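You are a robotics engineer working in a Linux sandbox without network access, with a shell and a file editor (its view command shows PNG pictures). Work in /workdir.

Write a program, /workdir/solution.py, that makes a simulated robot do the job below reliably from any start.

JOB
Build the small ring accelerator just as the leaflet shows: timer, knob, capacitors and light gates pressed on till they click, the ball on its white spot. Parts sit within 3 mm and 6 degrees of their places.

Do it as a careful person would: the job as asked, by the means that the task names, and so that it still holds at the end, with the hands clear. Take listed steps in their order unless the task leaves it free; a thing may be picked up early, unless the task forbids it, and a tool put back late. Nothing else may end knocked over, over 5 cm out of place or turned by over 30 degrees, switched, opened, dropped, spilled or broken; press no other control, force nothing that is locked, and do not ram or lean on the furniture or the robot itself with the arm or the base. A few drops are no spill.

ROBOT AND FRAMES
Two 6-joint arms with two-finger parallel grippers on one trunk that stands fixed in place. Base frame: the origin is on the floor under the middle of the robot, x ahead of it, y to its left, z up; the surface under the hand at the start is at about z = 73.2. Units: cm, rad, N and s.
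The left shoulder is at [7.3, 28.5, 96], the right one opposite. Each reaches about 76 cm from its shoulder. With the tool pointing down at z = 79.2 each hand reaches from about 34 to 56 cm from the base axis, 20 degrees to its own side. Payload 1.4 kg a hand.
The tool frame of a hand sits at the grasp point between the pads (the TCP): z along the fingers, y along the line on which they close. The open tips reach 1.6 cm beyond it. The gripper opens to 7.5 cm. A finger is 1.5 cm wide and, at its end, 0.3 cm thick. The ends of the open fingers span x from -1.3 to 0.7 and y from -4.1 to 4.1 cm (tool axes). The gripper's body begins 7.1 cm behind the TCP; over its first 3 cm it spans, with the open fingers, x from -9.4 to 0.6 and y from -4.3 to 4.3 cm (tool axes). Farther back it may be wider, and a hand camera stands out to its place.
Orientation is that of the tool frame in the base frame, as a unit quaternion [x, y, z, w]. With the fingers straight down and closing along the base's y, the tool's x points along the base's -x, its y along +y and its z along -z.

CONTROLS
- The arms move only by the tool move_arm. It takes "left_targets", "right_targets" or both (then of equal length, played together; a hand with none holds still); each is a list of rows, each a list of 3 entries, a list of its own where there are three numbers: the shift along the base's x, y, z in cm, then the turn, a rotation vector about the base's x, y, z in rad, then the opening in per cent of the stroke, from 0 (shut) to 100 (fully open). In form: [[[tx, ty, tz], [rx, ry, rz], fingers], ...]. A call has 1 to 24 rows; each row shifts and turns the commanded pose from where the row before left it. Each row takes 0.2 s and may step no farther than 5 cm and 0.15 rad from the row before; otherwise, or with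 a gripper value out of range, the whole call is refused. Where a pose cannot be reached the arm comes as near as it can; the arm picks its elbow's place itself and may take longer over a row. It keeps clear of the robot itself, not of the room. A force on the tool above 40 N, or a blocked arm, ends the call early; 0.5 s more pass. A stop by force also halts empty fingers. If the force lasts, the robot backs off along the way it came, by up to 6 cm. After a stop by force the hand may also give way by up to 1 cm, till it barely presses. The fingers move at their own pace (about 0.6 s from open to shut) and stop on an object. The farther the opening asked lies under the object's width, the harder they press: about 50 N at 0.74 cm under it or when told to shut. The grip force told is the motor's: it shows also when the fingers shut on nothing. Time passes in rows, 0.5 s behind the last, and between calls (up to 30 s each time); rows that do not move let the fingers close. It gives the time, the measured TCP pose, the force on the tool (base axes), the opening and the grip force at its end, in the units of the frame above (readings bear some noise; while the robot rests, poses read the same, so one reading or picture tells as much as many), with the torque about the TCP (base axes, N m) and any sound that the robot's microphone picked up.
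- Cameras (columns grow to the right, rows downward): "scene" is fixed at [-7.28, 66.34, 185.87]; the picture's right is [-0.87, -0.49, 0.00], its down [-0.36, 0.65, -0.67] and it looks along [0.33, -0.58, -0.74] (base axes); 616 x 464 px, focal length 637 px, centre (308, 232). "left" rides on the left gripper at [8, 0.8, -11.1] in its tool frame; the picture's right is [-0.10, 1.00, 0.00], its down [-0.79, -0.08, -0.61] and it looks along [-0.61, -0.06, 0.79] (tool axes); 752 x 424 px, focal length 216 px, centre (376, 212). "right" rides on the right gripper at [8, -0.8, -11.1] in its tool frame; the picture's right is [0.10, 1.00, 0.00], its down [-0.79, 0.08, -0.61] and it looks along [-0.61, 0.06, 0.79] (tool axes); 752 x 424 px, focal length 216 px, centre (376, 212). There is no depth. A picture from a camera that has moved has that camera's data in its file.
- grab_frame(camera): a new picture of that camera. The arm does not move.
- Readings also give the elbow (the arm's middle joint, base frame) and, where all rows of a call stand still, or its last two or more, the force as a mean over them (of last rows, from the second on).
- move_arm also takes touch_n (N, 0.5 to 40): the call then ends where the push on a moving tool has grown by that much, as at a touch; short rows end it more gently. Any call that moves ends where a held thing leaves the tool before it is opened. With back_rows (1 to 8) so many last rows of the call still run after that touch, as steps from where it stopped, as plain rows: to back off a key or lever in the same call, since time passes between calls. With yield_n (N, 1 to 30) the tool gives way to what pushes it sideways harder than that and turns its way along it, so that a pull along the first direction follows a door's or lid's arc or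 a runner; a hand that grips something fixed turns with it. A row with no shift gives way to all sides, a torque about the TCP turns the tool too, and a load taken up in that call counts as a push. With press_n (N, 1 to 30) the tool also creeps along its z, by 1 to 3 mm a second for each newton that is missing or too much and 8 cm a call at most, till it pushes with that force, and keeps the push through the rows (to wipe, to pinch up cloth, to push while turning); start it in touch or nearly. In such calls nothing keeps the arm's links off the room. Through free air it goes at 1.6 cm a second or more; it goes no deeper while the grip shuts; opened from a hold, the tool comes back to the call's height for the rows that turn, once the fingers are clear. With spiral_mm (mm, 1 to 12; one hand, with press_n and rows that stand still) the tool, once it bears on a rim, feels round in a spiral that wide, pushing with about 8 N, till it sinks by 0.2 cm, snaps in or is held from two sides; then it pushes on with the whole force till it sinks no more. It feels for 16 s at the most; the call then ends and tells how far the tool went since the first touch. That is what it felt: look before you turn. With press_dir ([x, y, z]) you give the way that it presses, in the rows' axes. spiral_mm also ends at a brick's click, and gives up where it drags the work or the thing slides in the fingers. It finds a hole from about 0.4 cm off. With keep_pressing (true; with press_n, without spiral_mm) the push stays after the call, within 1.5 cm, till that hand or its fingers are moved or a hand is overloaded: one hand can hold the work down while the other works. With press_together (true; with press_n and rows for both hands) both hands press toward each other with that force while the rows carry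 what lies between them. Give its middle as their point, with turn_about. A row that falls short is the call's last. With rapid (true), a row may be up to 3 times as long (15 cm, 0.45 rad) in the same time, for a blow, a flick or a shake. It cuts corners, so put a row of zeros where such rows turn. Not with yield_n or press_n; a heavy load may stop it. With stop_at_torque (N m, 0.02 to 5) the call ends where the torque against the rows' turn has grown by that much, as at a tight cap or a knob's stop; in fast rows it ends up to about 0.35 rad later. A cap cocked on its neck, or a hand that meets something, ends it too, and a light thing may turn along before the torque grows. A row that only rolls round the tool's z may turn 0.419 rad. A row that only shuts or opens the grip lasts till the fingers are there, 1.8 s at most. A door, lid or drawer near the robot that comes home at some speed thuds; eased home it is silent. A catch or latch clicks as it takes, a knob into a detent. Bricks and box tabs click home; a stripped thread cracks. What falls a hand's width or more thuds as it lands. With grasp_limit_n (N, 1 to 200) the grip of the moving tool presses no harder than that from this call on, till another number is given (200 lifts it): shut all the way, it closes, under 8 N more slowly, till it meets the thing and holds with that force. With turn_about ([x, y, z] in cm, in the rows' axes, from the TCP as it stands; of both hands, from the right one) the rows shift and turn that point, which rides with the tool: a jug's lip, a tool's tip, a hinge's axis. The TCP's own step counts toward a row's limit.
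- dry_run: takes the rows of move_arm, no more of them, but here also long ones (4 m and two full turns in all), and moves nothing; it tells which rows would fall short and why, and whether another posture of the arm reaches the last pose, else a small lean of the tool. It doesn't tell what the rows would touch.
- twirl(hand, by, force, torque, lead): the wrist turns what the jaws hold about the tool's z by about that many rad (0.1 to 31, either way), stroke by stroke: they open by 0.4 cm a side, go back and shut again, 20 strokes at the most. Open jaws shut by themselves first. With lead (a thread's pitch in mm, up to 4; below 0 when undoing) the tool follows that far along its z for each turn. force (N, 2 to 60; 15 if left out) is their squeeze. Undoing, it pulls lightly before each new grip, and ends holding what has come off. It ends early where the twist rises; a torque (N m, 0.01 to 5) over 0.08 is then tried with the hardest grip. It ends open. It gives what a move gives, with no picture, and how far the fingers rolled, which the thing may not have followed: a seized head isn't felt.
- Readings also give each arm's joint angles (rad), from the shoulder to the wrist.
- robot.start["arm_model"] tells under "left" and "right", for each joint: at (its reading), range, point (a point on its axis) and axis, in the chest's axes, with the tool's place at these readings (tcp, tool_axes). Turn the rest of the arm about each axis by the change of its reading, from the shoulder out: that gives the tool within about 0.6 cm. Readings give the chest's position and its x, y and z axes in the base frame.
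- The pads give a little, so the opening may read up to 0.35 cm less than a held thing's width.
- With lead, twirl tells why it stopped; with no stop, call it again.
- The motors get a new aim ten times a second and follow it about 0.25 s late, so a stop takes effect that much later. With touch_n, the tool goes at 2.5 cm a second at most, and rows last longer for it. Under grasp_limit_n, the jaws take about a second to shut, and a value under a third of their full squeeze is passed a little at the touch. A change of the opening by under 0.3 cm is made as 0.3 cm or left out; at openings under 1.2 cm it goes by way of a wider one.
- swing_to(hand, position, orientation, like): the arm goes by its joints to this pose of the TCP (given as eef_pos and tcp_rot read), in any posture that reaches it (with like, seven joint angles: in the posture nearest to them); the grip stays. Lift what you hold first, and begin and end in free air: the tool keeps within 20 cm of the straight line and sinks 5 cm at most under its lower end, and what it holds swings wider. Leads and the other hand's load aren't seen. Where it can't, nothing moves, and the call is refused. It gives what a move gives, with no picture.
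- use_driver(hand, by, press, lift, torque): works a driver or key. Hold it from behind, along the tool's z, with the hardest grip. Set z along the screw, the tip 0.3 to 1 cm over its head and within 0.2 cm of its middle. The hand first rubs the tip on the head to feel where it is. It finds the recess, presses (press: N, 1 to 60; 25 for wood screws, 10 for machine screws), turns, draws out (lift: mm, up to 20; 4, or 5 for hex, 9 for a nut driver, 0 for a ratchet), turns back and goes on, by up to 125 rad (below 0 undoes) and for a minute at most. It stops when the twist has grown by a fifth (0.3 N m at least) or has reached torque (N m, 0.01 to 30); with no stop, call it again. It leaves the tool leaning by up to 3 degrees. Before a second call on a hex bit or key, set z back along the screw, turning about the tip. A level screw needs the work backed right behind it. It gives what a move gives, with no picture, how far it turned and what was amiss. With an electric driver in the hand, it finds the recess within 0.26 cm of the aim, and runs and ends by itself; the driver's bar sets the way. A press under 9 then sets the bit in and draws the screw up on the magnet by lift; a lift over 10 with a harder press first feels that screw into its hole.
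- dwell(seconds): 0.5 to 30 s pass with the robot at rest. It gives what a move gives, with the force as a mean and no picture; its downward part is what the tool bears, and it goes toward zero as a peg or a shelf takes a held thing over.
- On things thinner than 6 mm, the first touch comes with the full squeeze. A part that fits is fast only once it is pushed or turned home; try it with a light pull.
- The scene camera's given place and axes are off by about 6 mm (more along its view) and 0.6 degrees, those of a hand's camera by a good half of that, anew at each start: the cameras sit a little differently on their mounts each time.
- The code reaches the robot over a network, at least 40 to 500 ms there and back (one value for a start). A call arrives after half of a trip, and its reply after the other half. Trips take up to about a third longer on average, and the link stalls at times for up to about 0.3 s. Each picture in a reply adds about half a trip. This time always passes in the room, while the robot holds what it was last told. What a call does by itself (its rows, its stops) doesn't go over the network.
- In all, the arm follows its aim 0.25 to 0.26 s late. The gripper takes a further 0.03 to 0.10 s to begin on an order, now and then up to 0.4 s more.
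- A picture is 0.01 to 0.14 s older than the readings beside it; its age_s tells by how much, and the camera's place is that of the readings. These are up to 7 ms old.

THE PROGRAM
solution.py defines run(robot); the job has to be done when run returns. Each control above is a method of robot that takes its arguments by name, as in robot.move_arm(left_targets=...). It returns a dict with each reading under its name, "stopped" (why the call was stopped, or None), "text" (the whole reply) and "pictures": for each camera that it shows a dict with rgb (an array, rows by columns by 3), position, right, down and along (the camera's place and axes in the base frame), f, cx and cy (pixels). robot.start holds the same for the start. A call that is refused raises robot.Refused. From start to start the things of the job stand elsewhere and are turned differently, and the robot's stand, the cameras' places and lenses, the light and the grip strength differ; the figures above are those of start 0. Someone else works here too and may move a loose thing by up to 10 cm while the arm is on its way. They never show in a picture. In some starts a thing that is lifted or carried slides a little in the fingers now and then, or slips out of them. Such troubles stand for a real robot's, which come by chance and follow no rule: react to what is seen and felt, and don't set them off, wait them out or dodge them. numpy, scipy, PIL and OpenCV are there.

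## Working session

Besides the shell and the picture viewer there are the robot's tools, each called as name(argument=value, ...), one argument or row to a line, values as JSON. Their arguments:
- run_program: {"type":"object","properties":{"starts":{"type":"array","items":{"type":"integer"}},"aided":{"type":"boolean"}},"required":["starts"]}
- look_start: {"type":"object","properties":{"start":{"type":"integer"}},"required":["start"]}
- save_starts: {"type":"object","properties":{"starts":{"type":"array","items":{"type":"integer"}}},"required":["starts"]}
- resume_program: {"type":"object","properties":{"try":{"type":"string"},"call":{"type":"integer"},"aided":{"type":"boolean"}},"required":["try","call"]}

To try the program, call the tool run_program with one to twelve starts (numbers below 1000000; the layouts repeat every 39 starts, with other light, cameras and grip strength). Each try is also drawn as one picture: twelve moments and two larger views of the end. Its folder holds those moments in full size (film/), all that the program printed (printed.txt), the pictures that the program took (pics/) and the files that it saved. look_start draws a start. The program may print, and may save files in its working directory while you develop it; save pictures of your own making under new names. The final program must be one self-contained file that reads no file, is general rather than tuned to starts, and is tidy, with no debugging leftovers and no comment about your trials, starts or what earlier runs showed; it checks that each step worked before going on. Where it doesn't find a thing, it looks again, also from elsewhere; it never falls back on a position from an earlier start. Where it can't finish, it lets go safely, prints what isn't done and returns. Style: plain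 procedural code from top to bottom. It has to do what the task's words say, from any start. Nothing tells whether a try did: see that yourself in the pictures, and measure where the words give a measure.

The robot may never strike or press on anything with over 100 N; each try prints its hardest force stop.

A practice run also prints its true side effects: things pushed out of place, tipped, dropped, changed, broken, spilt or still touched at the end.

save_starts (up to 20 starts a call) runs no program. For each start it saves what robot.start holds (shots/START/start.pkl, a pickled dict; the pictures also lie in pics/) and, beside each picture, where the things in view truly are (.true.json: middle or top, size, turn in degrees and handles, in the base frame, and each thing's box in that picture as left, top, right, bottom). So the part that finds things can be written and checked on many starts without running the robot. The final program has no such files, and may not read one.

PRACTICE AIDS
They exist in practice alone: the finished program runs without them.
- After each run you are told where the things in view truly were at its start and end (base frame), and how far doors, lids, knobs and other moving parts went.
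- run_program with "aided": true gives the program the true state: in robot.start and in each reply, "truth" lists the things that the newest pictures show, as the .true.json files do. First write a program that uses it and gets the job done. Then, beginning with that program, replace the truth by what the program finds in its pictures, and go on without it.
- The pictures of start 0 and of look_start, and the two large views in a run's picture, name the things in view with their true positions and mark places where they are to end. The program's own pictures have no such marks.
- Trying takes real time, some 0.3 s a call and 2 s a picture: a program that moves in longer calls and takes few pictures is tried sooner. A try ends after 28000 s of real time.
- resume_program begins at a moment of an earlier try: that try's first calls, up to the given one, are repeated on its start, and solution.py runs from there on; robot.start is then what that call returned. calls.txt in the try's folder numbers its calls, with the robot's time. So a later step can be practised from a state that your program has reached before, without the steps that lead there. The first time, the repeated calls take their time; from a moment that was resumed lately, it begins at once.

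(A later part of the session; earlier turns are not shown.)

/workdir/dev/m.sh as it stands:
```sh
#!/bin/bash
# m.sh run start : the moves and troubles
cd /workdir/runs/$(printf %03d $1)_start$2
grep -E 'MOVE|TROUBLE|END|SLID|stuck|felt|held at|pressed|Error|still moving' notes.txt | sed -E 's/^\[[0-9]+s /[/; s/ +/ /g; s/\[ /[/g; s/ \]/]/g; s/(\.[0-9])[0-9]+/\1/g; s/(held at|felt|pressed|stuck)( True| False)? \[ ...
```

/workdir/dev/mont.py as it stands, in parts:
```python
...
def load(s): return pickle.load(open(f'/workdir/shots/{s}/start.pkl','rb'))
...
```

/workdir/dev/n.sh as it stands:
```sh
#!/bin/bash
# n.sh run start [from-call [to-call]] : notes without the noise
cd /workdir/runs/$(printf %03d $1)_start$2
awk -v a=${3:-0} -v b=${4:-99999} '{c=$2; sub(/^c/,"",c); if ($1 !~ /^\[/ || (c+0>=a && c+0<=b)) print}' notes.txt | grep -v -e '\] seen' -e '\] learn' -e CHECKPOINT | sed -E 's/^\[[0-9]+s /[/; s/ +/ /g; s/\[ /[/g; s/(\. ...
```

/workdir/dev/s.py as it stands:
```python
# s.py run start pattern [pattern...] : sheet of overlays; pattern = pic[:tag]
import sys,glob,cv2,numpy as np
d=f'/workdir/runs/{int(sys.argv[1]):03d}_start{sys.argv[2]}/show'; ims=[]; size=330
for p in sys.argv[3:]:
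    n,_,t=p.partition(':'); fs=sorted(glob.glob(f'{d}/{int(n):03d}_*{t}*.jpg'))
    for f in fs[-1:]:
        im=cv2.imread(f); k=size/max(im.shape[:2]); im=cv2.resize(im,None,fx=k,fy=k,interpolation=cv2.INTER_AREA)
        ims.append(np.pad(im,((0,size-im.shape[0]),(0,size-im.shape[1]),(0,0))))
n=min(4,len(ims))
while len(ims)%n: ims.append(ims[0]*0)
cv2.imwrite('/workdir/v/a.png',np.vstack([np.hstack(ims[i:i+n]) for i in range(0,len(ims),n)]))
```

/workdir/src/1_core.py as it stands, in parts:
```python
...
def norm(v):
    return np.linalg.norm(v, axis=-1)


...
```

View /workdir/v/a.png

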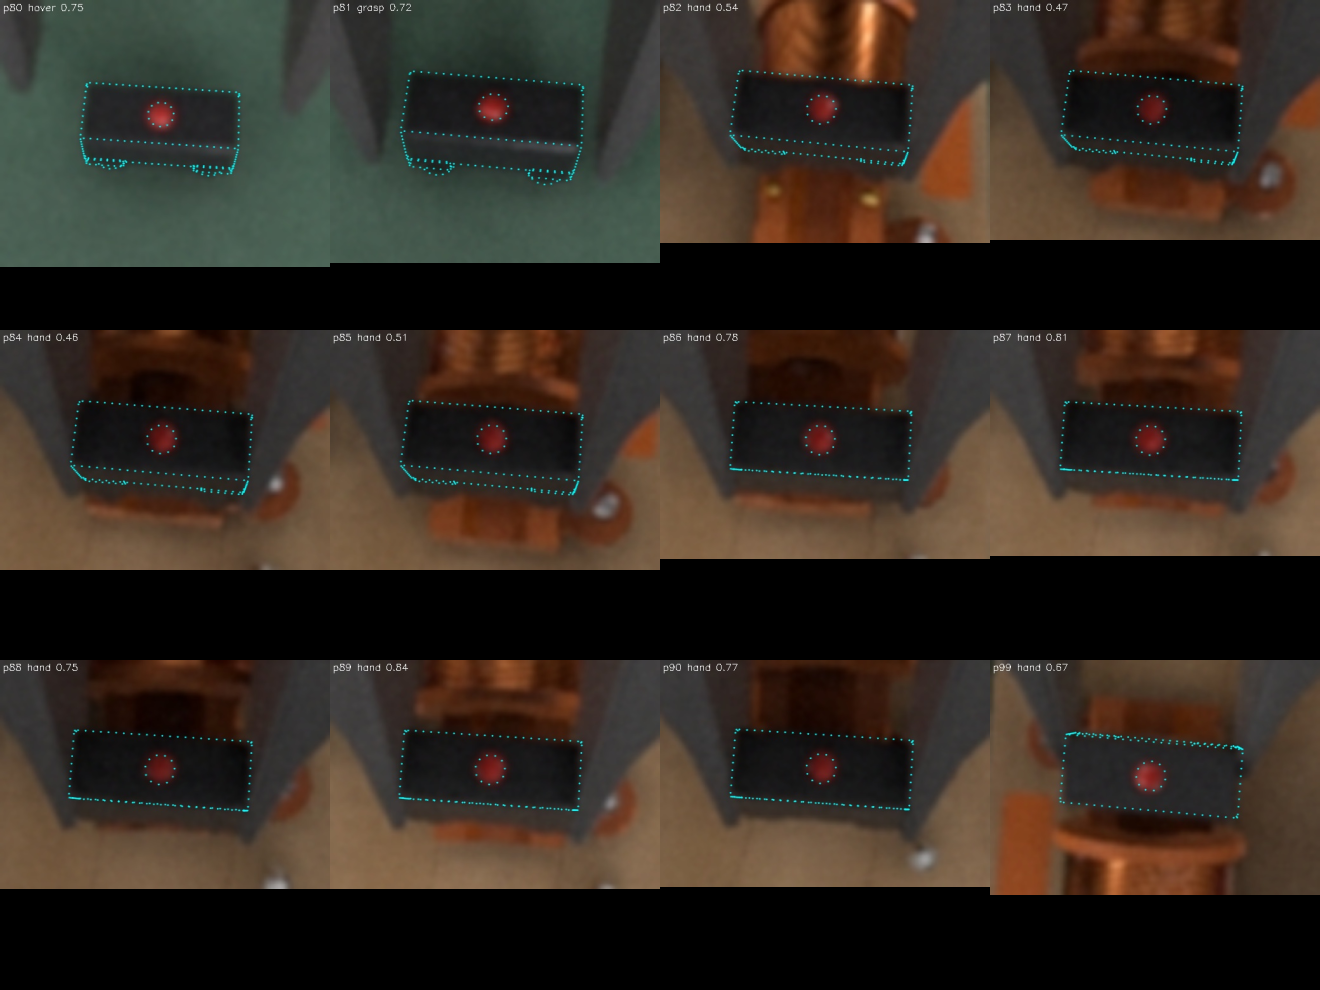

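```bash
cd /workdir; cat dev/off.py; cat > dev/x.py <<'E'
import pickle,sys
def log(run,s):
    out=[]
    with open(f'/workdir/runs/{run:03d}_start{s}/log.pkl','rb') as f:
        while True:
            try: out.append(pickle.load(f))
            except EOFError: return out
if __name__=='__main__':
    L=log(12,0)
    e=[e for e in L if e['call']=='grab_frame'][38]
    for t in e['truth']: print(str(t)[:260])
    print([ (e['text']) for e in L if e['call']=='move_arm' and 'spiral_mm' in e['args']][0])
E
python dev/x.py
```

```text
# offline access to logged tries
import sys, pickle, glob, os, numpy as np, cv2
sys.path.insert(0,'/workdir')
import solution as S
from solution import *
S.SHOW.on=False
def rundir(n,start=None): return sorted(glob.glob(f'/workdir/runs/{n:03d}_start{"*" if start is None else start}'))[0]
def log(n,start=None):
    out=[]
    with open(rundir(n,start)+'/log.pkl','rb') as f:
        while True:
            try: out.append(pickle.load(f))
            except EOFError: return out
def decode(p): return {**p,'rgb':cv2.imdecode(p['rgb'],1)}
def boot(L):
    st=dict(L[0]); st['pictures']={c:decode(p) for c,p in st['pictures'].items()}
    set_up(Record(start=st))
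def views(L,final=True,only=None):
    """picture number -> view"""
    out={}; n=0; last=[e for e in L if 'state' in e][-1]['state']
    for i,e in enumerate(L[1:],1):
        if e['call']!='grab_frame':
            read_arms(e); continue
        n+=1; c=e['args']['camera']
        if c=='scene' or (only and n not in only): continue
        world.state=(last if final else e['state']).copy()
        v=make_view(world.arms[c=='right'],decode(e['pictures'][c])); v.truth=e.get('truth'); v.n=n; v.call=i; v.state=world.state; out[n]=v
    return out
def rgb8(v): return (v.light.clip(0,1)**(1/2.2)*255).astype(np.uint8)
def sheet(ims,n,path='/workdir/v/a.png'):
    H=max(i.shape[0] for i in ims);W=max(i.shape[1] for i in ims)
    ims=[np.pad(i,((0,H-i.shape[0]),(0,W-i.shape[1]),(0,0))) for i in ims]
    while len(ims)%n: ims.append(ims[0]*0)
    cv2.imwrite(path,np.vstack([np.hstack(ims[i:i+n]) for i in range(0,len(ims),n)])[:,:,::-1])
{'name': 'ring board', 'centre': [40.1, -34.0, 74.7], 'size': [35.2, 25.6, 2.9], 'yaw': -93.0, 'tilt': 0, 'foot_top_z': [73.2, 76.1]}
{'name': 'track curve', 'centre': [23.0, -1.4, 74.5], 'size': [5.0, 15.2, 2.6], 'yaw': -3.0, 'tilt': 0, 'foot_top_z': [73.2, 75.8]}
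{'name': 'track curve', 'centre': [30.6, -5.2, 74.5], 'size': [5.0, 15.2, 2.6], 'yaw': -3.0, 'tilt': 0, 'foot_top_z': [73.2, 75.8]}
{'name': 'track curve', 'centre': [40.0, -5.8, 74.5], 'size': [5.0, 15.2, 2.6], 'yaw': -170.0, 'tilt': 0, 'foot_top_z': [73.2, 75.8]}
{'name': 'track curve', 'centre': [54.0, -5.4, 74.5], 'size': [5.0, 15.2, 2.6], 'yaw': -161.0, 'tilt': 0, 'foot_top_z': [73.2, 75.8]}
{'name': 'orange coil stage', 'centre': [28.5, -65.4, 75.6], 'size': [9.9, 5.8, 4.9], 'yaw': -23.0, 'tilt': 0, 'foot_top_z': [73.2, 78.1]}
{'name': 'blue coil stage', 'centre': [26.7, -82.4, 75.6], 'size': [9.9, 5.8, 4.9], 'yaw': -7.0, 'tilt': 0, 'foot_top_z': [73.2, 78.1]}
{'name': 'lock clip', 'centre': [33.8, 8.1, 74.9], 'size': [4.0, 1.6, 3.3], 'yaw': -93.0, 'tilt': 0, 'foot_top_z': [73.2, 76.5]}
{'name': 'lock clip', 'centre': [48.7, 12.4, 74.9], 'size': [4.0, 1.6, 3.3], 'yaw': 14.0, 'tilt': 0, 'foot_top_z': [73.2, 76.5]}
{'name': 'lock clip', 'centre': [52.7, 5.7, 74.9], 'size': [4.0, 1.6, 3.3], 'yaw': -18.0, 'tilt': 0, 'foot_top_z': [73.2, 76.5]}
{'name': 'lock clip', 'centre': [57.8, 17.7, 74.7], 'size': [4.0, 1.6, 3.3], 'yaw': -29.0, 'tilt': 0, 'foot_top_z': [73.0, 76.3]}
{'name': 'lock clip', 'centre': [37.8, 17.8, 74.7], 'size': [4.0, 1.6, 3.3], 'yaw': -47.0, 'tilt': 0, 'foot_top_z': [73.0, 76.3]}
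{'name': 'lock clip', 'centre': [23.8, 15.3, 74.9], 'size': [4.0, 1.6, 3.3], 'yaw': 127.0, 'tilt': 0, 'foot_top_z': [73.2, 76.5]}
{'name': 'light gate', 'centre': [22.2, -50.2, 73.9], 'size': [1.4, 3.4, 2.8], 'yaw': 9.0, 'tilt': 90, 'foot_top_z': [73.2, 74.6]}
{'name': 'light gate', 'centre': [46.7, -60.4, 73.9], 'size': [1.4, 3.4, 2.8], 'yaw': -71.0, 'tilt': 90, 'foot_top_z': [73.2, 74.6]}
{'name': 'film capacitor', 'centre': [17.3, -82.4, 74.3], 'size': [2.2, 4.0, 3.4], 'yaw': 170.0, 'tilt': 90, 'foot_top_z': [73.2, 75.4]}
time_s: 470.9
left_eef_pos: [24.99, 53.7, 104.6]
left_tcp_rot: [-0.43, 0.887, 0.072, 0.151]
left_ft_force: [-0.2, -1.2, 0.5]
left_mean force: [0.06, 0.08, -0.2]
left_torque: [-0.02, -0.03, 0.01]
left_opening: 7.5
left_finger_force: 0.1
left_joint angles: [-0.895, 0.007, 0.0, 1.55, 1.248, 1.573, 0.009]
left_elbow: [7.39, 31.69, 122.4]
right_eef_pos: [47.63, -38.22, 79.58]
right_tcp_rot: [-0.678, 0.735, 0.013, -0.013]
right_ft_force: [0.0, 0.0, -1.5]
right_mean force: [-1.2, 1.17, 7.25]
right_torque: [-0.05, 0.03, 0.02]
right_opening: 3.31
right_finger_force: 49.6
right_joint angles: [-0.091, 0.773, 0.0, 1.501, 0.904, 1.573, -1.581]
right_elbow: [26.39, -31.8, 114.91]
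right joints allow a turn about the tool's z of: [3.84, -0.349]
the right tool went since the first touch: [0.06, 0.09, -0.46]
chest position: [-0.0, 0.0, 95.99]
chest axes: [[1.0, 0.0, 0.0], [0.0, 1.0, 0.0], [0.0, 0.0, 1.0]]
heard: snap
stopped in row 2 (right hand): it sank and bears again, or is held from two sides; the commanded pose is now the measured one
```

```bash
cd /workdir; cat > dev/x2.py <<'E'
from x import *
import numpy as np
for s in (0,1,2,3,4,5,6,7,19):
    L=log(12,s)
    for i,e in enumerate(L):
        if e['call']=='move_arm' and 'spiral_mm' in e['args']:
            a='right' if 'right_targets' in e['args'] else 'left'
            t=[l for l in e['text'].split('\n') if l.startswith(('the right','the left','heard','stopped'))]
            print(s,i,e['args']['press_n'],'dt %.1f'%(e['time_s']-L[i-1]['time_s']),'dz %.2f'%(e[a+'_eef_pos'][2]-L[i-1][a+'_eef_pos'][2]),'F',e[a+'_ft_force'][2],L[i+1].get(a+'_ft_force',[0,0,None])[2],' | '.join(x.replace('the right tool went since the first touch','went').replace('stopped in row 2 (right hand)','st').replace('the commanded pose is now the measured one','RESET')[:120] for x in t))
E
cd dev; python x2.py
```

```text
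0 423 20 dt 3.7 dz -0.48 F -1.5 -1.2 went: [0.06, 0.09, -0.46] | heard: snap | st: it sank and bears again, or is held from two sides; RESET
1 67 20 dt 18.4 dz -1.07 F 9.5 13.5 went: [-0.04, 0.06, -0.03]
1 231 20 dt 18.5 dz -0.67 F 9.0 13.9 went: [-0.02, 0.02, 0.0]
1 278 20 dt 17.8 dz -0.14 F 10.0 9.6 went: [-0.04, 0.01, 0.03]
1 280 20 dt 17.1 dz 0.01 F 9.7 9.2 went: [-0.03, -0.01, 0.01]
1 291 20 dt 17.9 dz -0.15 F 8.9 10.4 went: [-0.01, -0.01, -0.03]
1 293 20 dt 17.2 dz 0.02 F 10.6 9.2 went: [-0.05, 0.02, 0.01]
2 300 20 dt 18.5 dz -0.29 F 9.8 7.5 went: [-0.02, 0.02, -0.01]
3 73 20 dt 4.7 dz -0.52 F 0.3 3.3 went: [-0.09, 0.02, 0.22] | heard: snap | st: it sank and bears again, or is held from two sides; RESET
3 95 20 dt 18.8 dz -2.20 F 9.8 9.6 went: [-0.02, 0.0, -0.07]
3 206 20 dt 4.9 dz -0.88 F -1.5 -0.4 went: [-0.15, -0.05, -0.6] | heard: snap | st: it sank and bears again, or is held from two sides; RESET
3 267 20 dt 10.6 dz -0.96 F -0.9 -0.3 went: [-0.15, -0.17, -0.56] | heard: snap | st: it sank and bears again, or is held from two sides; RESET
4 72 20 dt 17.4 dz -0.22 F 8.0 8.0 went: [0.0, -0.02, -0.02]
4 220 20 dt 17.6 dz -0.18 F 8.0 14.8 went: [-0.03, 0.03, -0.01]
4 291 20 dt 5.1 dz -0.61 F -1.0 -1.7 went: [0.06, -0.09, -0.61] | heard: snap | st: it sank and bears again, or is held from two sides; RESET
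5 92 20 dt 18.2 dz -0.95 F 8.8 10.5 went: [-0.01, 0.01, -0.03]
7 69 20 dt 3.7 dz -0.91 F -2.3 0.9 went: [-0.02, -0.05, -0.51] | heard: snap | st: it sank and bears again, or is held from two sides; RESET
7 92 20 dt 18.3 dz -1.55 F 8.6 10.8 went: [-0.24, -0.23, -0.53]
19 94 20 dt 18.1 dz -0.87 F 9.0 14.1 went: [-0.04, 0.03, -0.02]
```

```bash
cd /workdir; for s in 1 2 3 4 6 7; do echo "== $s"; awk '/MOVE/{p=($0~/knob/ && $0~/True/)} p' runs/012_start$s/notes.txt | grep -E 'MOVE|shut|SLID|press|held at|felt|stuck|heard|rise' | sed -E 's/^\[[0-9]+s /[/; s/ +/ /g; s/\[ /[/g; s/(\.[0-9])[0-9]+/\1/g' | awk '/rise/{if(r++>1)next} {print}' | cut -c1-112 | head -17; done
```

```text
== 1
== 2
[c82 p28] MOVE knob right [58.6 -40.4 74.0] 1.9 1.0 to [40.6 -13.1 76.7] True 1.1 [0.0 0.1 -0.9]
[c85 p29] MOVE knob right [59.0 -40.6 74.0] 1.9 1.0 to [40.6 -13.1 76.7] True 2.9 [0.0 -0.1 -0.9]
[c95 p31] shut 1.7 59.4 [0.4 1.1 1.5 -0.0 -0.2 -0.1]
[c109 p33] held at [-0.0 0.1 -0.7 -0.0 -0.0 0.1] False
[c109 p33] press [-0.0 0.1 -0.7 -0.0 -0.0 0.1] lag [-1.9 0.1 -12.6] [-0.3 -0.4 5.8]
[c110 p33] press [0.3 -0.0 -0.0 -0.1 -0.1 0.1] lag [-1.5 0. -19.0] [-1.8 -1. 7.4]
[c111 p33] press [0.1 0.3 -0.1 -0.2 -0.2 0.2] lag [-1.7 0.3 -26.1 ] [-0.6 -0.5 10.7]
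[c112 p33] TEXT ['heard: snap']
[c112 p33] pressed True [0.4 -0.7 0.4 -0.2 0.0 -0.1] [2. -0.4 13.8]
[c115 p33] rise [1.2 -1.1 -1.5 0.1 -0.2 -0.2] lag [1.2 -1.1 3.3] [-2.6 -1.7 -0.8]
[c116 p33] rise [-0.9 0.4 -12.1 -0.0 -0.1 0.2] lag [0.3 -0.7 3.1] [-1.3 0. -1.7]
== 3
[c79 p28] MOVE knob right [56.7 -26.1 74.0] 1.9 1.0 to [38.9 -25.2 76.7] True 1.1 [0. -0. -1.]
[c86 p30] shut 1.7 58.0 [0.7 -0.5 -3.4 0.0 0.0 -2.6]
[c92 p32] SLID
[c95 p32] felt [-0.3 2.4 7.1 1. 0.7 -0.0] False [0.1 3.5 9.8]
[c95 p32] held at [-0.3 2.4 7.1 1. 0.7 -0.0] False
[c95 p32] press [-0.3 2.4 7.1 1. 0.7 -0.0] lag [0. 0. -0.] [0.1 3.5 9.8]
[c95 p32] pressed False [-0.3 2.4 7.1 1. 0.7 -0.0] [0.1 3.5 9.8]
[c97 p33] stuck [-0.0 0.0 6.1 1.0 1.4 -0.3]
[c98 p33] rise [0.2 0.0 -0.0 0.0 -0.0 0. ] lag [0.2 0.0 4.9] [0.2 2.1 6.6]
[c99 p33] rise [0.1 0.3 -1.9 -0.4 -0.1 0.3] lag [0.3 0.3 15.1 ] [1.4 1.9 1.5]
== 4
[c82 p29] MOVE knob right [21.3 -57.4 74.0] 1.9 1.0 to [40.1 -25.6 76.7] True 1.0 [-0.0 -0.0 -1. ]
[c89 p31] shut 1.7 57.2 [0.0 0.6 1.0 -0.6 0.5 0.4]
[c92 p32] SLID
[c106 p33] held at [-0.1 -1.6 3.2 -0.2 -0.0 0.0] False
[c106 p33] press [-0.1 -1.6 3.2 -0.2 -0.0 0.0] lag [-0.5 -0.4 -9.9] [-1.9 0.2 7.3]
[c107 p33] TEXT ['heard: snap']
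[c107 p33] pressed True [0.7 -1.6 5.3 0.1 -0.0 0.0] [-2. -0.4 10. ]
[c110 p33] rise [1.4 -0.3 -1.2 0.0 -0.3 -0.1] lag [1.4 -0.4 3.8] [0.2 -0.9 0.1]
[c111 p33] rise [0.5 1.0 -12.3 -0.0 0.2 0.1] lag [1.9 0.7 3.4 ] [-0.4 0.2 -0.4]
== 6
[c78 p28] MOVE knob right [54.4 -6.3 74.0] 1.9 1.0 to [34.8 -9.2 76.7] True 1.1 [0.1 -0.1 -0.9]
[c86 p30] shut 1.8 50.3 [0.0 0.4 1.8 0.2 -0.0 0.0]
[c88 p31] SLID
[c92 p32] SLID
[c99 p32] held at [0.3 0.9 -3.5 0.2 0.2 -0.1] False
[c99 p32] press [0.3 0.9 -3.5 0.2 0.2 -0.1] lag [0.8 -0.1 -9.8] [-0.1 0.1 2.5]
[c100 p32] press [-0.2 1.4 -3.3 0.3 0.1 -0.1] lag [0.2 0.4 -16.6] [-0.7 0.4 5.1]
[c101 p32] press [-0.5 1.2 -2.7 0.5 0.3 -0.3] lag [-0.1 0.3 -23.0] [-0.9 1.3 8. ]
[c102 p32] press [-0.6 1.1 -1.6 0.7 0.1 -0.3] lag [-0.4 0.2 -29.0] [-0.7 2.5 9.4]
[c103 p32] press [-0.5 0.5 -1.4 0.4 0.2 -0.2] lag [-0.4 -0.2 -35.8] [-0.2 4.1 11.1]
[c104 p32] press [-0.2 -0.1 -1.1 0.5 0.0 -0.4 ] lag [-0.2 -0.8 -42.6] [-1.3 1.9 13.9]
[c105 p32] pressed False [-0.5 0.6 -0.9 0.5 0.0 -0.3] [-1. 4.9 16.5]
[c107 p33] stuck [-0.3 0.9 -3.5 0.5 0.3 -0.6]
[c108 p33] rise [0.4 0.0 -0.3 -0.0 -0.0 0.0] lag [0.5 -0.0 4.6] [1.6 1.6 -0.8]
[c109 p33] rise [0.1 -0.1 -1.1 -0.3 -0.2 0.1] lag [0.7 -0.2 15.5] [-0.5 -3.4 -3.5]
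== 7
[c75 p28] MOVE knob right [46.4 -45.8 74.0] 1.9 1.0 to [40.9 -25.7 76.7] True 1.1 [0. 0. -1.]
[c82 p30] shut 1.7 59.1 [-0.0 -0.6 -1.9 -0.2 0.0 -0.2]
[c88 p32] SLID
[c92 p32] felt [-0.0 0.9 -0.2 0.6 2.1 0.0] False [0.3 0.8 8.6]
[c92 p32] held at [-0.0 0.9 -0.2 0.6 2.1 0.0] False
[c92 p32] press [-0.0 0.9 -0.2 0.6 2.1 0.0] lag [-0. 0. 0.] [0.3 0.8 8.6]
[c93 p32] press [-0.5 2.1 0.1 1. 0.8 0.1] lag [-0.6 1.2 -6.5] [-2. 0.7 10.8]
[c94 p32] press [-1.3 1.7 0. 0.8 0.1 -0.2] lag [-1.4 1. -13.6] [-1.1 3.2 15.8]
[c95 p32] press [-1.5 2.4 0.3 0.4 -0.0 -0.0] lag [-1.7 1.7 -20.3] [-1. 4. 17.6]
[c96 p32] press [-1.4 2.3 0.8 0.4 -0.2 -0.0] lag [-1.6 1.6 -26.9] [-1.6 3.6 22.3]
[c97 p32] press [-1.1 2.3 1.0 0.4 -0.2 0.0] lag [-1.4 1.7 -33.8 ] [-3. 3.3 24.7]
[c98 p32] press [-0.5 2.6 2.0 0.3 0.0 -0.1] lag [-0.8 2.1 -39.7] [-4.5 3.9 30.5]
[c99 p32] press [0.2 2.9 3.9 0.4 -0.3 -0.1] lag [-0.0 2.4 -44.9] [-3.3 4.5 30.8]
[c100 p32] pressed False [2.0 4.2 6.5 0.5 -0.6 0.1] [-3.7 4.9 34. ]
[c102 p33] SLID
[c102 p33] stuck [-0.4 3.5 0.3 -7.5 1.7 0.1]
[c103 p33] rise [0.7 -0.6 -0.0 0. -0.1 -0.1] lag [0.8 -0.6 4.9] [-1.3 0.7 8.8]
```

```bash
cd /workdir; for s in 0 1 2 3 4 6 7; do awk -v s=$s '/MOVE/{m=$5" "$6; sl=""} /SLID/{sl="SLID"} /refit/{r[n++]=$0} /shut/{g=r[n-1]; sub(/.*refit/,"",g); sub(/free.*/,"",g)} /set down/{x=$0; sub(/.*set down/,"",x); print s, m, sl, "grasp",g, "down", x}' runs/012_start$s/notes.txt | sed -E 's/ +/ /g; s/\[ /[/g; s/(\.[0-9])[0-9]+/\1/g; s/(\[[^ ]+ [^ ]+ [^ ]+)[^]]*\]/\1]/g'; done
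```

```text
0 knob right SLID grasp 0.9 0.6 [0.2 -0.4 -0.0] down [-0.9 -0.3 -1.1]
0 knob right SLID grasp 0.8 0.5 [-0.4 -0.5 -2.5] down [3.3 -2.5 -11.1]
0 light gate grasp 0.8 0.5 [-0.1 -0.0 -0.2] down [-0.9 -0.5 0.4]
0 light gate grasp 0.8 0.6 [1.0 0.1 0.8] down [-4.8 -10.0 0.6]
0 light gate grasp 0.8 0.6 [-0.8 -0.0 0.3] down [-0.4 2.3 -0.8]
0 light gate SLID grasp 0.7 0.7 [-0.4 -0.5 -0.7] down [-0.3 -0.4 -2.3]
0 light gate grasp 0.9 0.4 [0.1 -0.1 -0.2] down [-0.8 -10.5 0.9]
1 light gate SLID grasp 0.8 0.7 [-0.2 -0.9 0.5] down [0.2 0.0 5.2]
1 light gate SLID grasp 0.4 0.0 [0. 0. 0.] down [3.2 -0.7 2.1]
1 light gate grasp 0.8 0.7 [0.3 -0.4 -0.5] down [-4.2 1.3 1.6]
2 blue coil grasp 0.8 0.7 [0.8 1.6 -0.3] down [-0.1 0.5 0.4]
2 light gate grasp 0.8 0.6 [1.6 0.3 0.9] down [-5.0 -0.1 -0.3]
2 light gate grasp 0.9 0.6 [-0.6 0.4 0.3] down [0.1 2.4 1.3]
2 light gate SLID grasp 0.8 0.7 [2.3 0.0 -2.1] down [-0.7 1.6 0.0]
3 light gate grasp 0.7 0.6 [0.7 0.4 -0.2] down [-2.2 1.4 0.1]
3 light gate grasp 0.8 0.6 [-0.9 -0.0 0.0] down [-1.5 0.5 0.3]
3 light gate grasp 0.8 0.5 [-0.0 -0.0 -0.2] down [-4.7 4.2 -0.6]
4 light gate grasp 0.7 0.5 [0.8 0.5 -0.1] down [-2.0 1.3 -0.2]
4 light gate grasp 0.8 0.7 [1.1 0.0 0.4] down [-0.9 0.3 -1.6]
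4 light gate grasp 0.8 0.5 [-0.0 -0.7 -0.7] down [-3.9 -2.8 -0.0]
6 light gate grasp 0.8 0.6 [0.3 -1.4 -0.1] down [-1.8 0.4 -0.0]
6 light gate grasp 0.8 0.7 [1.3 0.1 -0.5] down [-6.7 -0.3 -0.3]
6 light gate grasp 0.7 0.5 [-0.4 -0.7 0.1] down [-0.5 -0.3 2.3]
7 light gate SLID grasp 0.7 0.6 [1.0 -0.4 0.6] down [0.1 0.9 -2.2]
7 light gate SLID grasp 0.6 0.8 [-0.0 -1.0 -0.6] down [-0.2 1.1 -15.3]
7 light gate SLID grasp 0.6 0.8 [-0.0 -1.0 -0.6] down [-6.6 -8.1 1.2]
```

```bash
cd /workdir; python dev/s.py 12 2 55:grasp 56:hand 57:hand 58:hand 59:hand 61:hand 67:grasp 68:hand 70:grasp 71:hand 72:hand 78:hand; dev/n.sh 12 2 244 268 | grep -v -e recheck -e rise; dev/n.sh 12 2 127 134 | grep -v -e recheck -e rise
```

```text
[c244 p53] MOVE light gate right [31.2 -53.8 74.9] 3.4 1.0 to [46.1 -5.1 76.7] True 0.7 [0. -0. -1.]
[c247 p54] lower [1.6 2.2 -53.6 0.1 -0.3 -0.2] lag [0. 0. 0.] [-1.3 -0.1 0.3]
[c248 p54] lower [0.9 -0.9 -23.3 0.3 -0.0 0.0] lag [0.9 -0.9 -1.7] [-1.1 -0.1 0.4]
[c249 p54] lower [-1.0 -1.2 -9.4 -0.2 0.0 -0.0] lag [-0.0 -2.1 -1.9] [0.8 -0.2 0.9]
[c251 p55] refit 0.8 0.7 [0.3 -0.4 -1.1 -0.1 -0.3 -0.0] free -0.0 [0.4 -0.4 -1. -0.1 -0.4 -0.1 ]
[c252 p55] shut 3.3 59.7 [1.0 0.4 -2.2 -0.1 -0.4 -0.1]
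[c254 p56] refit 0.7 0.6 [-0.6 -0.2 0.8 -0.0 2.4 -0.1] free 0.0 [1.0 -0.1 3.8 0.7 3.4 -0.5 ]
[c254 p56] lower [1.5 -0.3 -20.1 0.4 2.6 0.5] lag [0. 0. 0.] [-1.1 -1.1 -0.5]
[c257 p57] refit 0.7 0.5 [-0.7 0.2 0.8 0.3 2.7 -0.3] free 0.0 [0.5 0.5 3.5 1.7 4.0 -1.1]
[c257 p57] settle [4.8 2.2 -0.2 1.2 -0.3 -0.1]
[c258 p57] settle [-2.4 -0.7 -4.7 -0.7 0.7 0.2]
[c259 p57] settle [1.5 1.0 2.9 0.2 -0.8 -0.2]
[c260 p57] settle [-1.8 -0.4 -0.3 -0.1 0.1 -0.0]
[c261 p57] settle [-1.3 -1.3 -2.1 -0.5 0.8 -0.2 ]
[c262 p57] settle [4.6 2.5 6.0 1.1 -1.5 0.2]
[c263 p57] lower [-2.2 0.2 -11.8 -0.3 0.6 0.3] lag [0. 0. 0.] [-5.2 -2.3 -1.2]
[c264 p57] lower [-2.6 -0.5 -12.2 -0.2 0.7 0.0] lag [-2.7 -0.4 -3.1] [0.3 -0.1 -0.2]
[c265 p57] lower [0.9 1.1 -5.9 0.4 -0.7 -0.0] lag [-1.7 0.6 -0.1] [-3. -0.6 -0.2]
[c266 p57] held at [-8.1 -5.0 -19.6 -1.4 2.9 -0.2] False
[c268 p58] refit 0.7 0.6 [-0.5 -0.1 0.7 0.0 2.4 -0.1] free 0.0 [0.9 -0.1 3.6 0.7 3.5 -0.4]
[c268 p58] stuck [-6.9 -3.4 -18.9 -2.0 2.7 -0.2]
[c127 p36] settle [2.8 -0.0 4.8 -0.0 -0.6 0.0]
[c129 p36] shut 4.4 60.2 [0.6 1.3 -0.0 -0.0 -0.0 -0.0]
[c130 p36] TEXT ['stopped in row 5 (right hand): the held thing left the tool; the commanded pose is now the measured one']
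[c130 p36] TROUBLE the arm has not arrived: stopped in row 5 (right hand): the held thing left the tool; the commanded pose is now the measured one
[c134 p37] found blue coil [53.1 -32.4 75.1 ] 0.9
[c134 p37] MOVE blue coil right [53.1 -32.4 75.1 ] 4.6 1.0 to [50.2 -36.9 73.2] False 3.4 [0. -0.0 -1. ]
```

View /workdir/v/a.png

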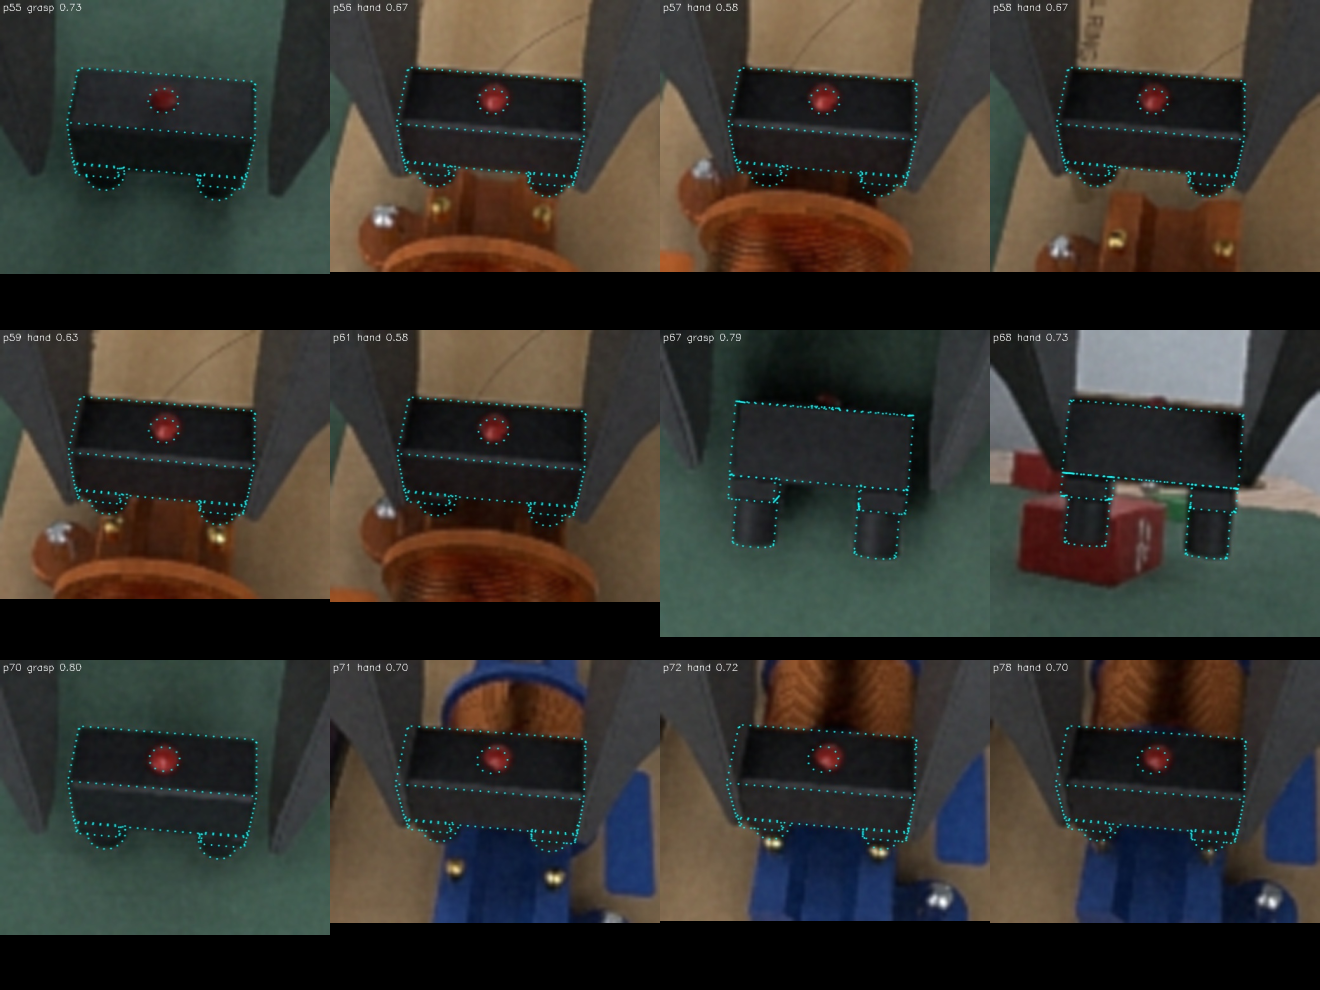

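```bash
cd /workdir/dev; cat > x2.py <<'E'
from x import *
import numpy as np
np.set_printoptions(precision=2,suppress=True,linewidth=200)
L=log(12,2)
for i in list(range(253,269))+list(range(288,303)):
    e=L[i]
    if e['call']=='grab_frame': continue
    print(i,e['call'][:5],'%.1f'%e['time_s'],np.array(e['right_joint angles']),np.array(e['right_eef_pos']),np.array(e['right_ft_force']),[np.round(r[0],2).tolist() for r in e['args'].get('right_targets',[])][-1:], e['stopped'])
E
python x2.py
```

```text
253 move_ 309.9 [0.49 1.15 0.   0.71 1.34 1.58 0.56] [45.51 -6.19 81.81] [-1.1 -1.1 -0.5] [[0.0, 0.0, 0.0]] None
255 move_ 311.3 [0.48 1.26 0.   0.53 1.46 1.55 0.54] [45.56 -6.29 81.07] [ 0.6 -0.4  0.1] [[0.16, -0.01, -0.47]] None
256 dwell 312.9 [0.49 1.26 0.   0.53 1.46 1.55 0.54] [45.44 -6.32 80.87] [ 3.6  1.4 -0.8] [] None
258 move_ 314.3 [0.48 1.26 0.   0.52 1.44 1.53 0.54] [46.12 -6.   81.24] [1.9 1.1 0.1] [[0.49, 0.23, -0.04]] None
259 move_ 315.0 [0.48 1.32 0.   0.44 1.5  1.54 0.53] [45.77 -6.17 80.53] [-1.7 -1.4 -0.2] [[-0.25, -0.07, -0.44]] None
260 move_ 315.8 [0.48 1.3  0.   0.46 1.48 1.54 0.53] [46.04 -6.03 80.82] [-2.5 -2.8  0.9] [[0.15, 0.1, 0.27]] None
261 move_ 316.5 [0.48 1.26 0.   0.54 1.43 1.54 0.53] [46.04 -5.98 81.01] [-1.9 -1.3 -1.2] [[-0.18, -0.05, -0.03]] None
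262 move_ 317.3 [0.48 1.32 0.   0.44 1.51 1.54 0.54] [45.41 -6.35 80.3 ] [-2.3 -1.3 -0.6] [[-0.13, -0.13, -0.19]] None
263 move_ 318.1 [0.48 1.27 0.   0.51 1.45 1.54 0.54] [46.08 -6.07 81.03] [-5.2 -2.3 -1.2] [[0.47, 0.25, 0.55]] None
264 move_ 318.8 [0.48 1.28 0.   0.49 1.46 1.54 0.53] [46.15 -5.99 81.16] [ 0.3 -0.1 -0.2] [[-0.22, 0.03, -0.28]] None
265 move_ 319.8 [0.48 1.33 0.   0.43 1.5  1.54 0.53] [45.81 -6.19 80.57] [-3.  -0.6 -0.2] [[-0.27, -0.05, -0.28]] None
266 move_ 320.6 [0.48 1.24 0.   0.54 1.41 1.54 0.53] [46.71 -5.6  81.72] [-0.3 -0.8  2.1] [[0.09, 0.11, -0.33]] None
267 move_ 321.8 [0.48 1.2  0.   0.6  1.37 1.54 0.53] [46.64 -5.53 81.88] [ 1.5  1.8 -1.3] [[0.28, 0.16, 0.53]] None
288 move_ 339.2 [0.48 1.35 0.   0.4  1.53 1.54 0.53] [45.38 -6.3  80.32] [-0.4  0.5  0.5] [[0.11, -0.15, -0.0]] None
289 move_ 340.0 [0.48 1.26 0.   0.51 1.43 1.54 0.53] [46.58 -5.69 81.44] [-3.8 -2.1 -0.5] [[0.37, 0.2, 0.47]] None
290 move_ 340.7 [0.49 1.27 0.   0.52 1.45 1.55 0.54] [45.63 -6.12 80.71] [3.1 0.9 0.7] [[-0.79, -0.39, -0.62]] None
291 move_ 341.5 [0.48 1.32 0.   0.45 1.5  1.55 0.54] [45.57 -6.29 80.44] [-0.8  0.1  0.8] [[0.2, 0.02, 0.11]] None
292 move_ 342.4 [0.49 1.27 0.   0.51 1.45 1.54 0.53] [45.92 -5.86 80.92] [ 4.1  1.4 -0.1] [[0.19, 0.24, 0.39]] None
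293 move_ 343.1 [0.48 1.28 0.   0.47 1.48 1.54 0.53] [45.95 -6.07 81.21] [1.3 0.5 1. ] [[-0.1, -0.24, -0.07]] None
294 move_ 343.9 [0.48 1.3  0.   0.48 1.48 1.54 0.53] [45.64 -6.32 80.69] [-3.6 -1.9  0.9] [[-0.18, -0.05, -0.33]] None
295 move_ 344.6 [0.48 1.29 0.   0.48 1.46 1.55 0.54] [45.89 -6.06 80.57] [-1.  -1.2  0.8] [[0.25, 0.21, -0.34]] None
296 move_ 345.4 [0.48 1.28 0.   0.51 1.44 1.54 0.54] [45.95 -5.96 80.48] [-0.9 -0.1 -0.4] [[-0.05, 0.04, -0.32]] None
297 move_ 346.2 [0.48 1.33 0.   0.45 1.48 1.54 0.54] [45.59 -6.14 79.74] [1.6 1.3 1.9] [[-0.1, -0.05, -0.3]] None
298 move_ 346.9 [0.48 1.26 0.   0.55 1.4  1.54 0.54] [46.23 -5.8  80.41] [-3.1 -2.1  2.2] [[-0.02, -0.01, -0.6]] None
299 move_ 347.9 [0.49 1.25 0.   0.59 1.39 1.55 0.54] [45.83 -5.96 80.16] [-5.1 -2.3 -0.2] [[0.29, 0.2, 0.61]] None
300 move_ 366.4 [0.49 1.21 0.   0.67 1.34 1.55 0.53] [45.6  -5.95 79.87] [-2.6 -2.2  9.8] [[0.0, 0.0, 0.0]] None
301 move_ 367.2 [0.49 1.28 0.   0.56 1.43 1.55 0.54] [45.04 -6.22 79.36] [-3.3 -3.   7.5] [[0.01, 0.01, -0.66]] None
302 move_ 368.0 [0.49 1.19 0.   0.7  1.3  1.55 0.54] [46.11 -5.69 80.2 ] [-1.4 -2.2 14.5] [[-0.02, -0.0, -0.75]] None
```

```bash
cd /workdir/dev; cat > x2.py <<'E'
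from x import *
import numpy as np,glob
np.set_printoptions(precision=2,suppress=True,linewidth=200)
rows=[]
for d in sorted(glob.glob('/workdir/runs/01[0-2]_start*')+glob.glob('/workdir/runs/009_start*')):
    r,s=int(d.split('/')[-1][:3]),d.split('start')[-1]
    L=[e for e in log(r,s) if e['call']!='grab_frame']
    for a,b in zip(L,L[1:]):
        for h in('left','right'):
            t=b['args'].get(h+'_targets')
            if t and len(t)==1 and 'press_n' not in b['args'] and np.linalg.norm(t[0][0])<1 and abs(b[h+'_ft_force'][2])<4.5 and abs(a[h+'_ft_force'][2])<4.5:
                d=np.subtract(b[h+'_eef_pos'],a[h+'_eef_pos'])-t[0][0]
                rows.append((int(s),b[h+'_joint angles'][3],np.linalg.norm(d[:2]),abs(d[2])))
R=np.array(rows)
for lo,hi in zip([0,.45,.5,.55,.6,.7,.8,.9,1.1,1.4,1.8],[.45,.5,.55,.6,.7,.8,.9,1.1,1.4,1.8,3.2]):
    k=(R[:,1]>=lo)&(R[:,1]<hi)
    if k.sum(): print(lo,hi,k.sum(),'xy',np.percentile(R[k,2],[50,90,100]),'z',np.percentile(R[k,3],[50,90,100]),sorted(set(R[k,0].astype(int).tolist())))
E
python x2.py
```

```text
0 0.45 7 xy [0.17 0.49 0.56] z [0.31 0.5  0.52] [2]
0.45 0.5 14 xy [0.18 0.3  0.46] z [0.21 0.44 0.77] [2, 16]
0.5 0.55 19 xy [0.2  0.89 0.94] z [0.23 0.73 1.48] [0, 2, 16]
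0.55 0.6 13 xy [0.09 0.27 0.75] z [0.13 0.37 1.27] [0, 2, 16]
0.6 0.7 84 xy [0.11 0.23 0.45] z [0.18 0.47 0.83] [0, 1, 2, 16]
0.7 0.8 100 xy [0.09 0.19 0.52] z [0.16 0.5  0.84] [0, 2, 4, 16, 19]
0.8 0.9 60 xy [0.08 0.19 0.38] z [0.14 0.36 0.62] [0, 2, 3, 6, 7, 16]
0.9 1.1 222 xy [0.09 0.17 0.38] z [0.14 0.37 0.62] [0, 1, 2, 3, 4, 5, 6, 7, 16, 19]
1.1 1.4 402 xy [0.08 0.17 0.37] z [0.13 0.43 0.72] [0, 1, 2, 3, 4, 5, 6, 7, 16, 19]
1.4 1.8 507 xy [0.08 0.17 0.31] z [0.09 0.43 0.73] [0, 1, 2, 3, 4, 5, 6, 7, 16, 19]
1.8 3.2 825 xy [0.09 0.2  0.64] z [0.07 0.29 1.  ] [0, 1, 2, 3, 4, 5, 6, 7, 16, 19]
```

```bash
cd /workdir; for s in 0 1 2 3 4 5 6 7 19; do awk -v s=$s '/MOVE/{m=$5" "$6} /SLID/{x=last; sub(/ +refit/,"",x); sub(/^\[[0-9]+s /,"",x); print s, m, x} {last=$0}' runs/012_start$s/notes.txt | sed -E 's/ +/ /g; s/\[ /[/g; s/(\[[^]]*\]) free/free/; s/(\[.*)/\1/; s/ right//; s/light //' | python -c "
import sys,re
for l in sys.stdin:
    a,b=l.rsplit('[',1); print(a,[round(float(v)) for v in b.replace(']','').split()])"; done; dev/m.sh 12 1 | cut -c1-100 | tail -32
```

```text
0 knob c103 p35] 0.6 0.39 free 0.17  [-6, 0, 4, -2, 6, 0]
0 knob c142 p40] 0.64 0.18 free 0.11  [1, 3, 2, -2, 0, 0]
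0 knob c163 p42] 0.51 0.32 free 0.11  [0, 0, 3, -1, 2, 0]
0 knob c190 p44] 0.52 0.45 free 0.15  [0, 0, 9, 1, -1, 0]
0 knob c221 p47] 0.52 0.21 free 0.26  [-1, -5, 3, -12, 7, 0]
0 knob c242 p51] 0.65 0.47 free 0.07  [2, -1, -2, -4, -6, 0]
0 knob c244 p52] 0.7 0.63 free 0.17  [1, -1, -2, -9, -19, -1]
0 gate c462 p82] 0.63 0.55 free 0.08  [5, -1, 0, -2, -13, -1]
0 gate c501 p86] 0.66 0.55 free 0.23  [5, 0, 0, 1, -10, 2]
1 timer c61 p26] 0.71 0.71 free 0.07  [0, 1, -4, 1, 1, 0]
1 gate c170 p44] 0.72 0.88 free 0.16  [6, 0, -4, 0, -10, 0]
1 gate c196 p49] 0.77 0.92 free 0.11  [4, 0, -2, -1, -6, 1]
1 ball c348 p78] 0.47 0.5 free 0.08  [-1, -1, -2, 1, -1, 1]
2 gate c341 p68] 0.82 0.57 free 0.08  [1, 0, -1, 0, 5, -2]
2 gate c361 p71] 0.67 0.31 free 0.26  [-2, 0, 0, -1, -4, -1]
2 ball c455 p90] 0.49 0.5 free 0.09  [0, -1, -2, 0, 0, 0]
3 knob c92 p32] 0.69 0.67 free 0.11  [-2, 0, -10, -11, 6, -1]
3 ball c286 p67] 0.48 0.47 free 0.09  [1, -2, -2, -7, -4, -1]
4 knob c92 p32] 0.62 0.55 free 0.06  [-1, -1, -4, 2, -4, 0]
6 knob c88 p31] 0.58 0.54 free 0.11  [1, 0, -2, 6, 10, 0]
6 knob c92 p32] 0.69 0.46 free 0.06  [-2, 1, -1, 3, 6, 0]
7 knob c88 p32] 0.68 0.64 free 0.09  [0, 2, -4, -10, 6, -1]
7 knob c102 p33] 0.69 0.59 free 0.13  [-2, -3, -1, -7, 5, 0]
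7 gate c195 p49] 0.73 0.65 free 0.09  [0, 2, 0, -1, 1, 7]
7 gate c221 p53] 0.69 0.73 free 0.06  [0, 1, -1, 2, 0, 0]
[c183 p44] MOVE light gate right [28.8 -52.5 74.9] 3.4 1.0 to [40.2 -23.4 76.7] True 0.8 [-0. 0. -1.
[c185 p45] MOVE light gate right [27.3 -53.4 73.8] 3.4 1.0 to [24.8 -15.2 76.7] True 5.9 [0.7 0.4 -0
[c187 p46] MOVE light gate right [27.4 -53.4 73.9] 3.4 1.0 to [28.9 -52.5 73.2] False 7.3 [0.6 0.3 -
[c196 p49] SLID
[c208 p49] MOVE light gate right [28.5 -52.4 74.9] 3.4 1.0 to [40.2 -23.4 76.7] True 0.8 [-0.1 0. -0
[c231 p53] felt [-1.4 -0.1 -0.8] False [-0.7 0.7 9.]
[c231 p53] held at [-1.4 -0.1 -0.8] False
[c232 p53] pressed True [-1.2 0.3 1.4] [-1.8 3.1 13.9]
[c238 p54] MOVE light gate right [30.1 -61.6 73.8] 3.4 1.0 to [27.9 -53.7 73.2] False 5.6 [-0.5 -0.2
[c258 p57] MOVE light gate right [28.3 -53.8 74.9] 3.4 1.0 to [24.8 -15.2 76.7] True 1.1 [0. -0. -1.
[c278 p61] felt [0.4 -0.7 -7.0] False [-0.3 0.8 10.]
[c278 p61] held at [0.4 -0.7 -7.0] False
[c280 p61] felt [1.2 -1.5 -7.2] False [0.7 1.3 9.7]
[c282 p62] stuck [0.4 -1.0 -7.5]
[c291 p63] felt [2.4 -1.7 -6.1] False [-1.4 -0.5 8.9]
[c291 p63] held at [2.4 -1.7 -6.1] False
[c293 p63] felt [2.5 -0.8 -6.3] False [-0.2 0.3 10.6]
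[c295 p64] stuck [2.8 -1.1 -7.2]
[c303 p65] TROUBLE the part does not sit on its place
[c305 p65] MOVE light gate left [24.5 -15.2 78.3] 3.4 1.0 to [24.8 -15.2 76.7] True 1.8 [-0.0 -0.0 -
[c309 p66] MOVE light gate left [23.2 -14.6 76.9] 3.4 1.0 to [24.8 -15.2 76.7] True 5.8 [0.0 -0.4 -0
[c311 p67] MOVE light gate right [22.7 -15.3 76.7] 3.4 1.0 to [24.8 -15.2 76.7] True 8.7 [-0.0 -0.0 
[c315 p68] MOVE light gate right [23.0 -14.4 77.4] 3.4 1.0 to [24.8 -15.2 76.7] True 4.3 [0.1 0.3 -0
[c318 p69] MOVE light gate left [23.0 -14.0 76.7] 3.4 1.0 to [24.8 -15.2 76.7] True 4.6 [0.1 -0.1 -0
[c322 p70] MOVE light gate left [22.9 -14.8 76.9] 3.4 1.0 to [24.8 -15.2 76.7] True 6.1 [-0.0 -0.5 -
[c324 p71] MOVE light gate right [23.2 -14.6 77.6] 3.4 1.0 to [24.8 -15.2 76.7] True 3.8 [0.0 -0.6 -
[c328 p72] MOVE light gate right [23.2 -13.8 75.7] 3.4 1.0 to [24.8 -15.2 76.7] True 6.7 [0.0 -0.0 -
[c330 p73] MOVE light gate right [23.2 -14.6 77.8] 3.4 1.0 to [24.8 -15.2 76.7] True 4.7 [0.0 0.0 -0
[c333 p74] MOVE ball right [52.6 -31.3 73.9] 1.4 1.0 to [24.2 -22.1 77.4] True 1.6 [-0. 0. -1.]
[c348 p78] SLID
[c355 p78] held at [-0.8 -1.7 -4.4] False
[c363 p79] END cpu 49.7 MB 335
```

```bash
cd /workdir; python dev/s.py 12 1 43:grasp 44:hand 45:hover 48:grasp 49:hand 58:hover 59:grasp 60:hand 61:hand 62:hand 64:hand 65:seat; cp v/a.png v/b.png; dev/m.sh 12 7 | cut -c1-110 | sed -n '14,50p'
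```

```text
[c141 p39] MOVE orange coil right [41.6 -52.9 75.2] 4.6 1.0 to [33.1 -23.2 74.2] True 0.4 [-0.1 0.0 -0.9]
[c165 p43] held at [-0.0 -0.6 0.7] False
[c171 p44] MOVE light gate right [53.6 -58.7 73.7] 3.4 1.0 to [29.7 -56.7 73.2] False 5.3 [0.5 -0.5 -0.6]
[c180 p46] TROUBLE the arm has not arrived: stopped in row 2 (right hand): the held thing left the tool; the c
[c185 p46] MOVE light gate right [62.1 -59.1 73.8] 2.7 1.0 to [34.1 -56.4 74.9] False 10.3 [0.6 -0.3 -0.6]
[c195 p49] SLID
[c209 p49] MOVE light gate right [33.2 -55.0 74.9] 3.4 1.0 to [48.8 -27.9 76.7] True 0.8 [-0. 0. -1.]
[c211 p50] MOVE light gate right [33.6 -54.9 74.9] 1.3 1.0 to [35.7 -51.5 73.2] False 5.5 [0.3 -0.6 -0.6]
[c221 p53] SLID
[c225 p53] TROUBLE something lies under the part
[c247 p55] TROUBLE no grasp suits the part
[c252 p55] MOVE ball right [38.0 -61.6 73.8] 1.4 1.0 to [32.8 -26.7 77.4] True 1.5 [-0. -0. -1.]
[c273 p59] held at [0.2 -0.1 -3.4] False
[c281 p60] END cpu 56.5 MB 324
```

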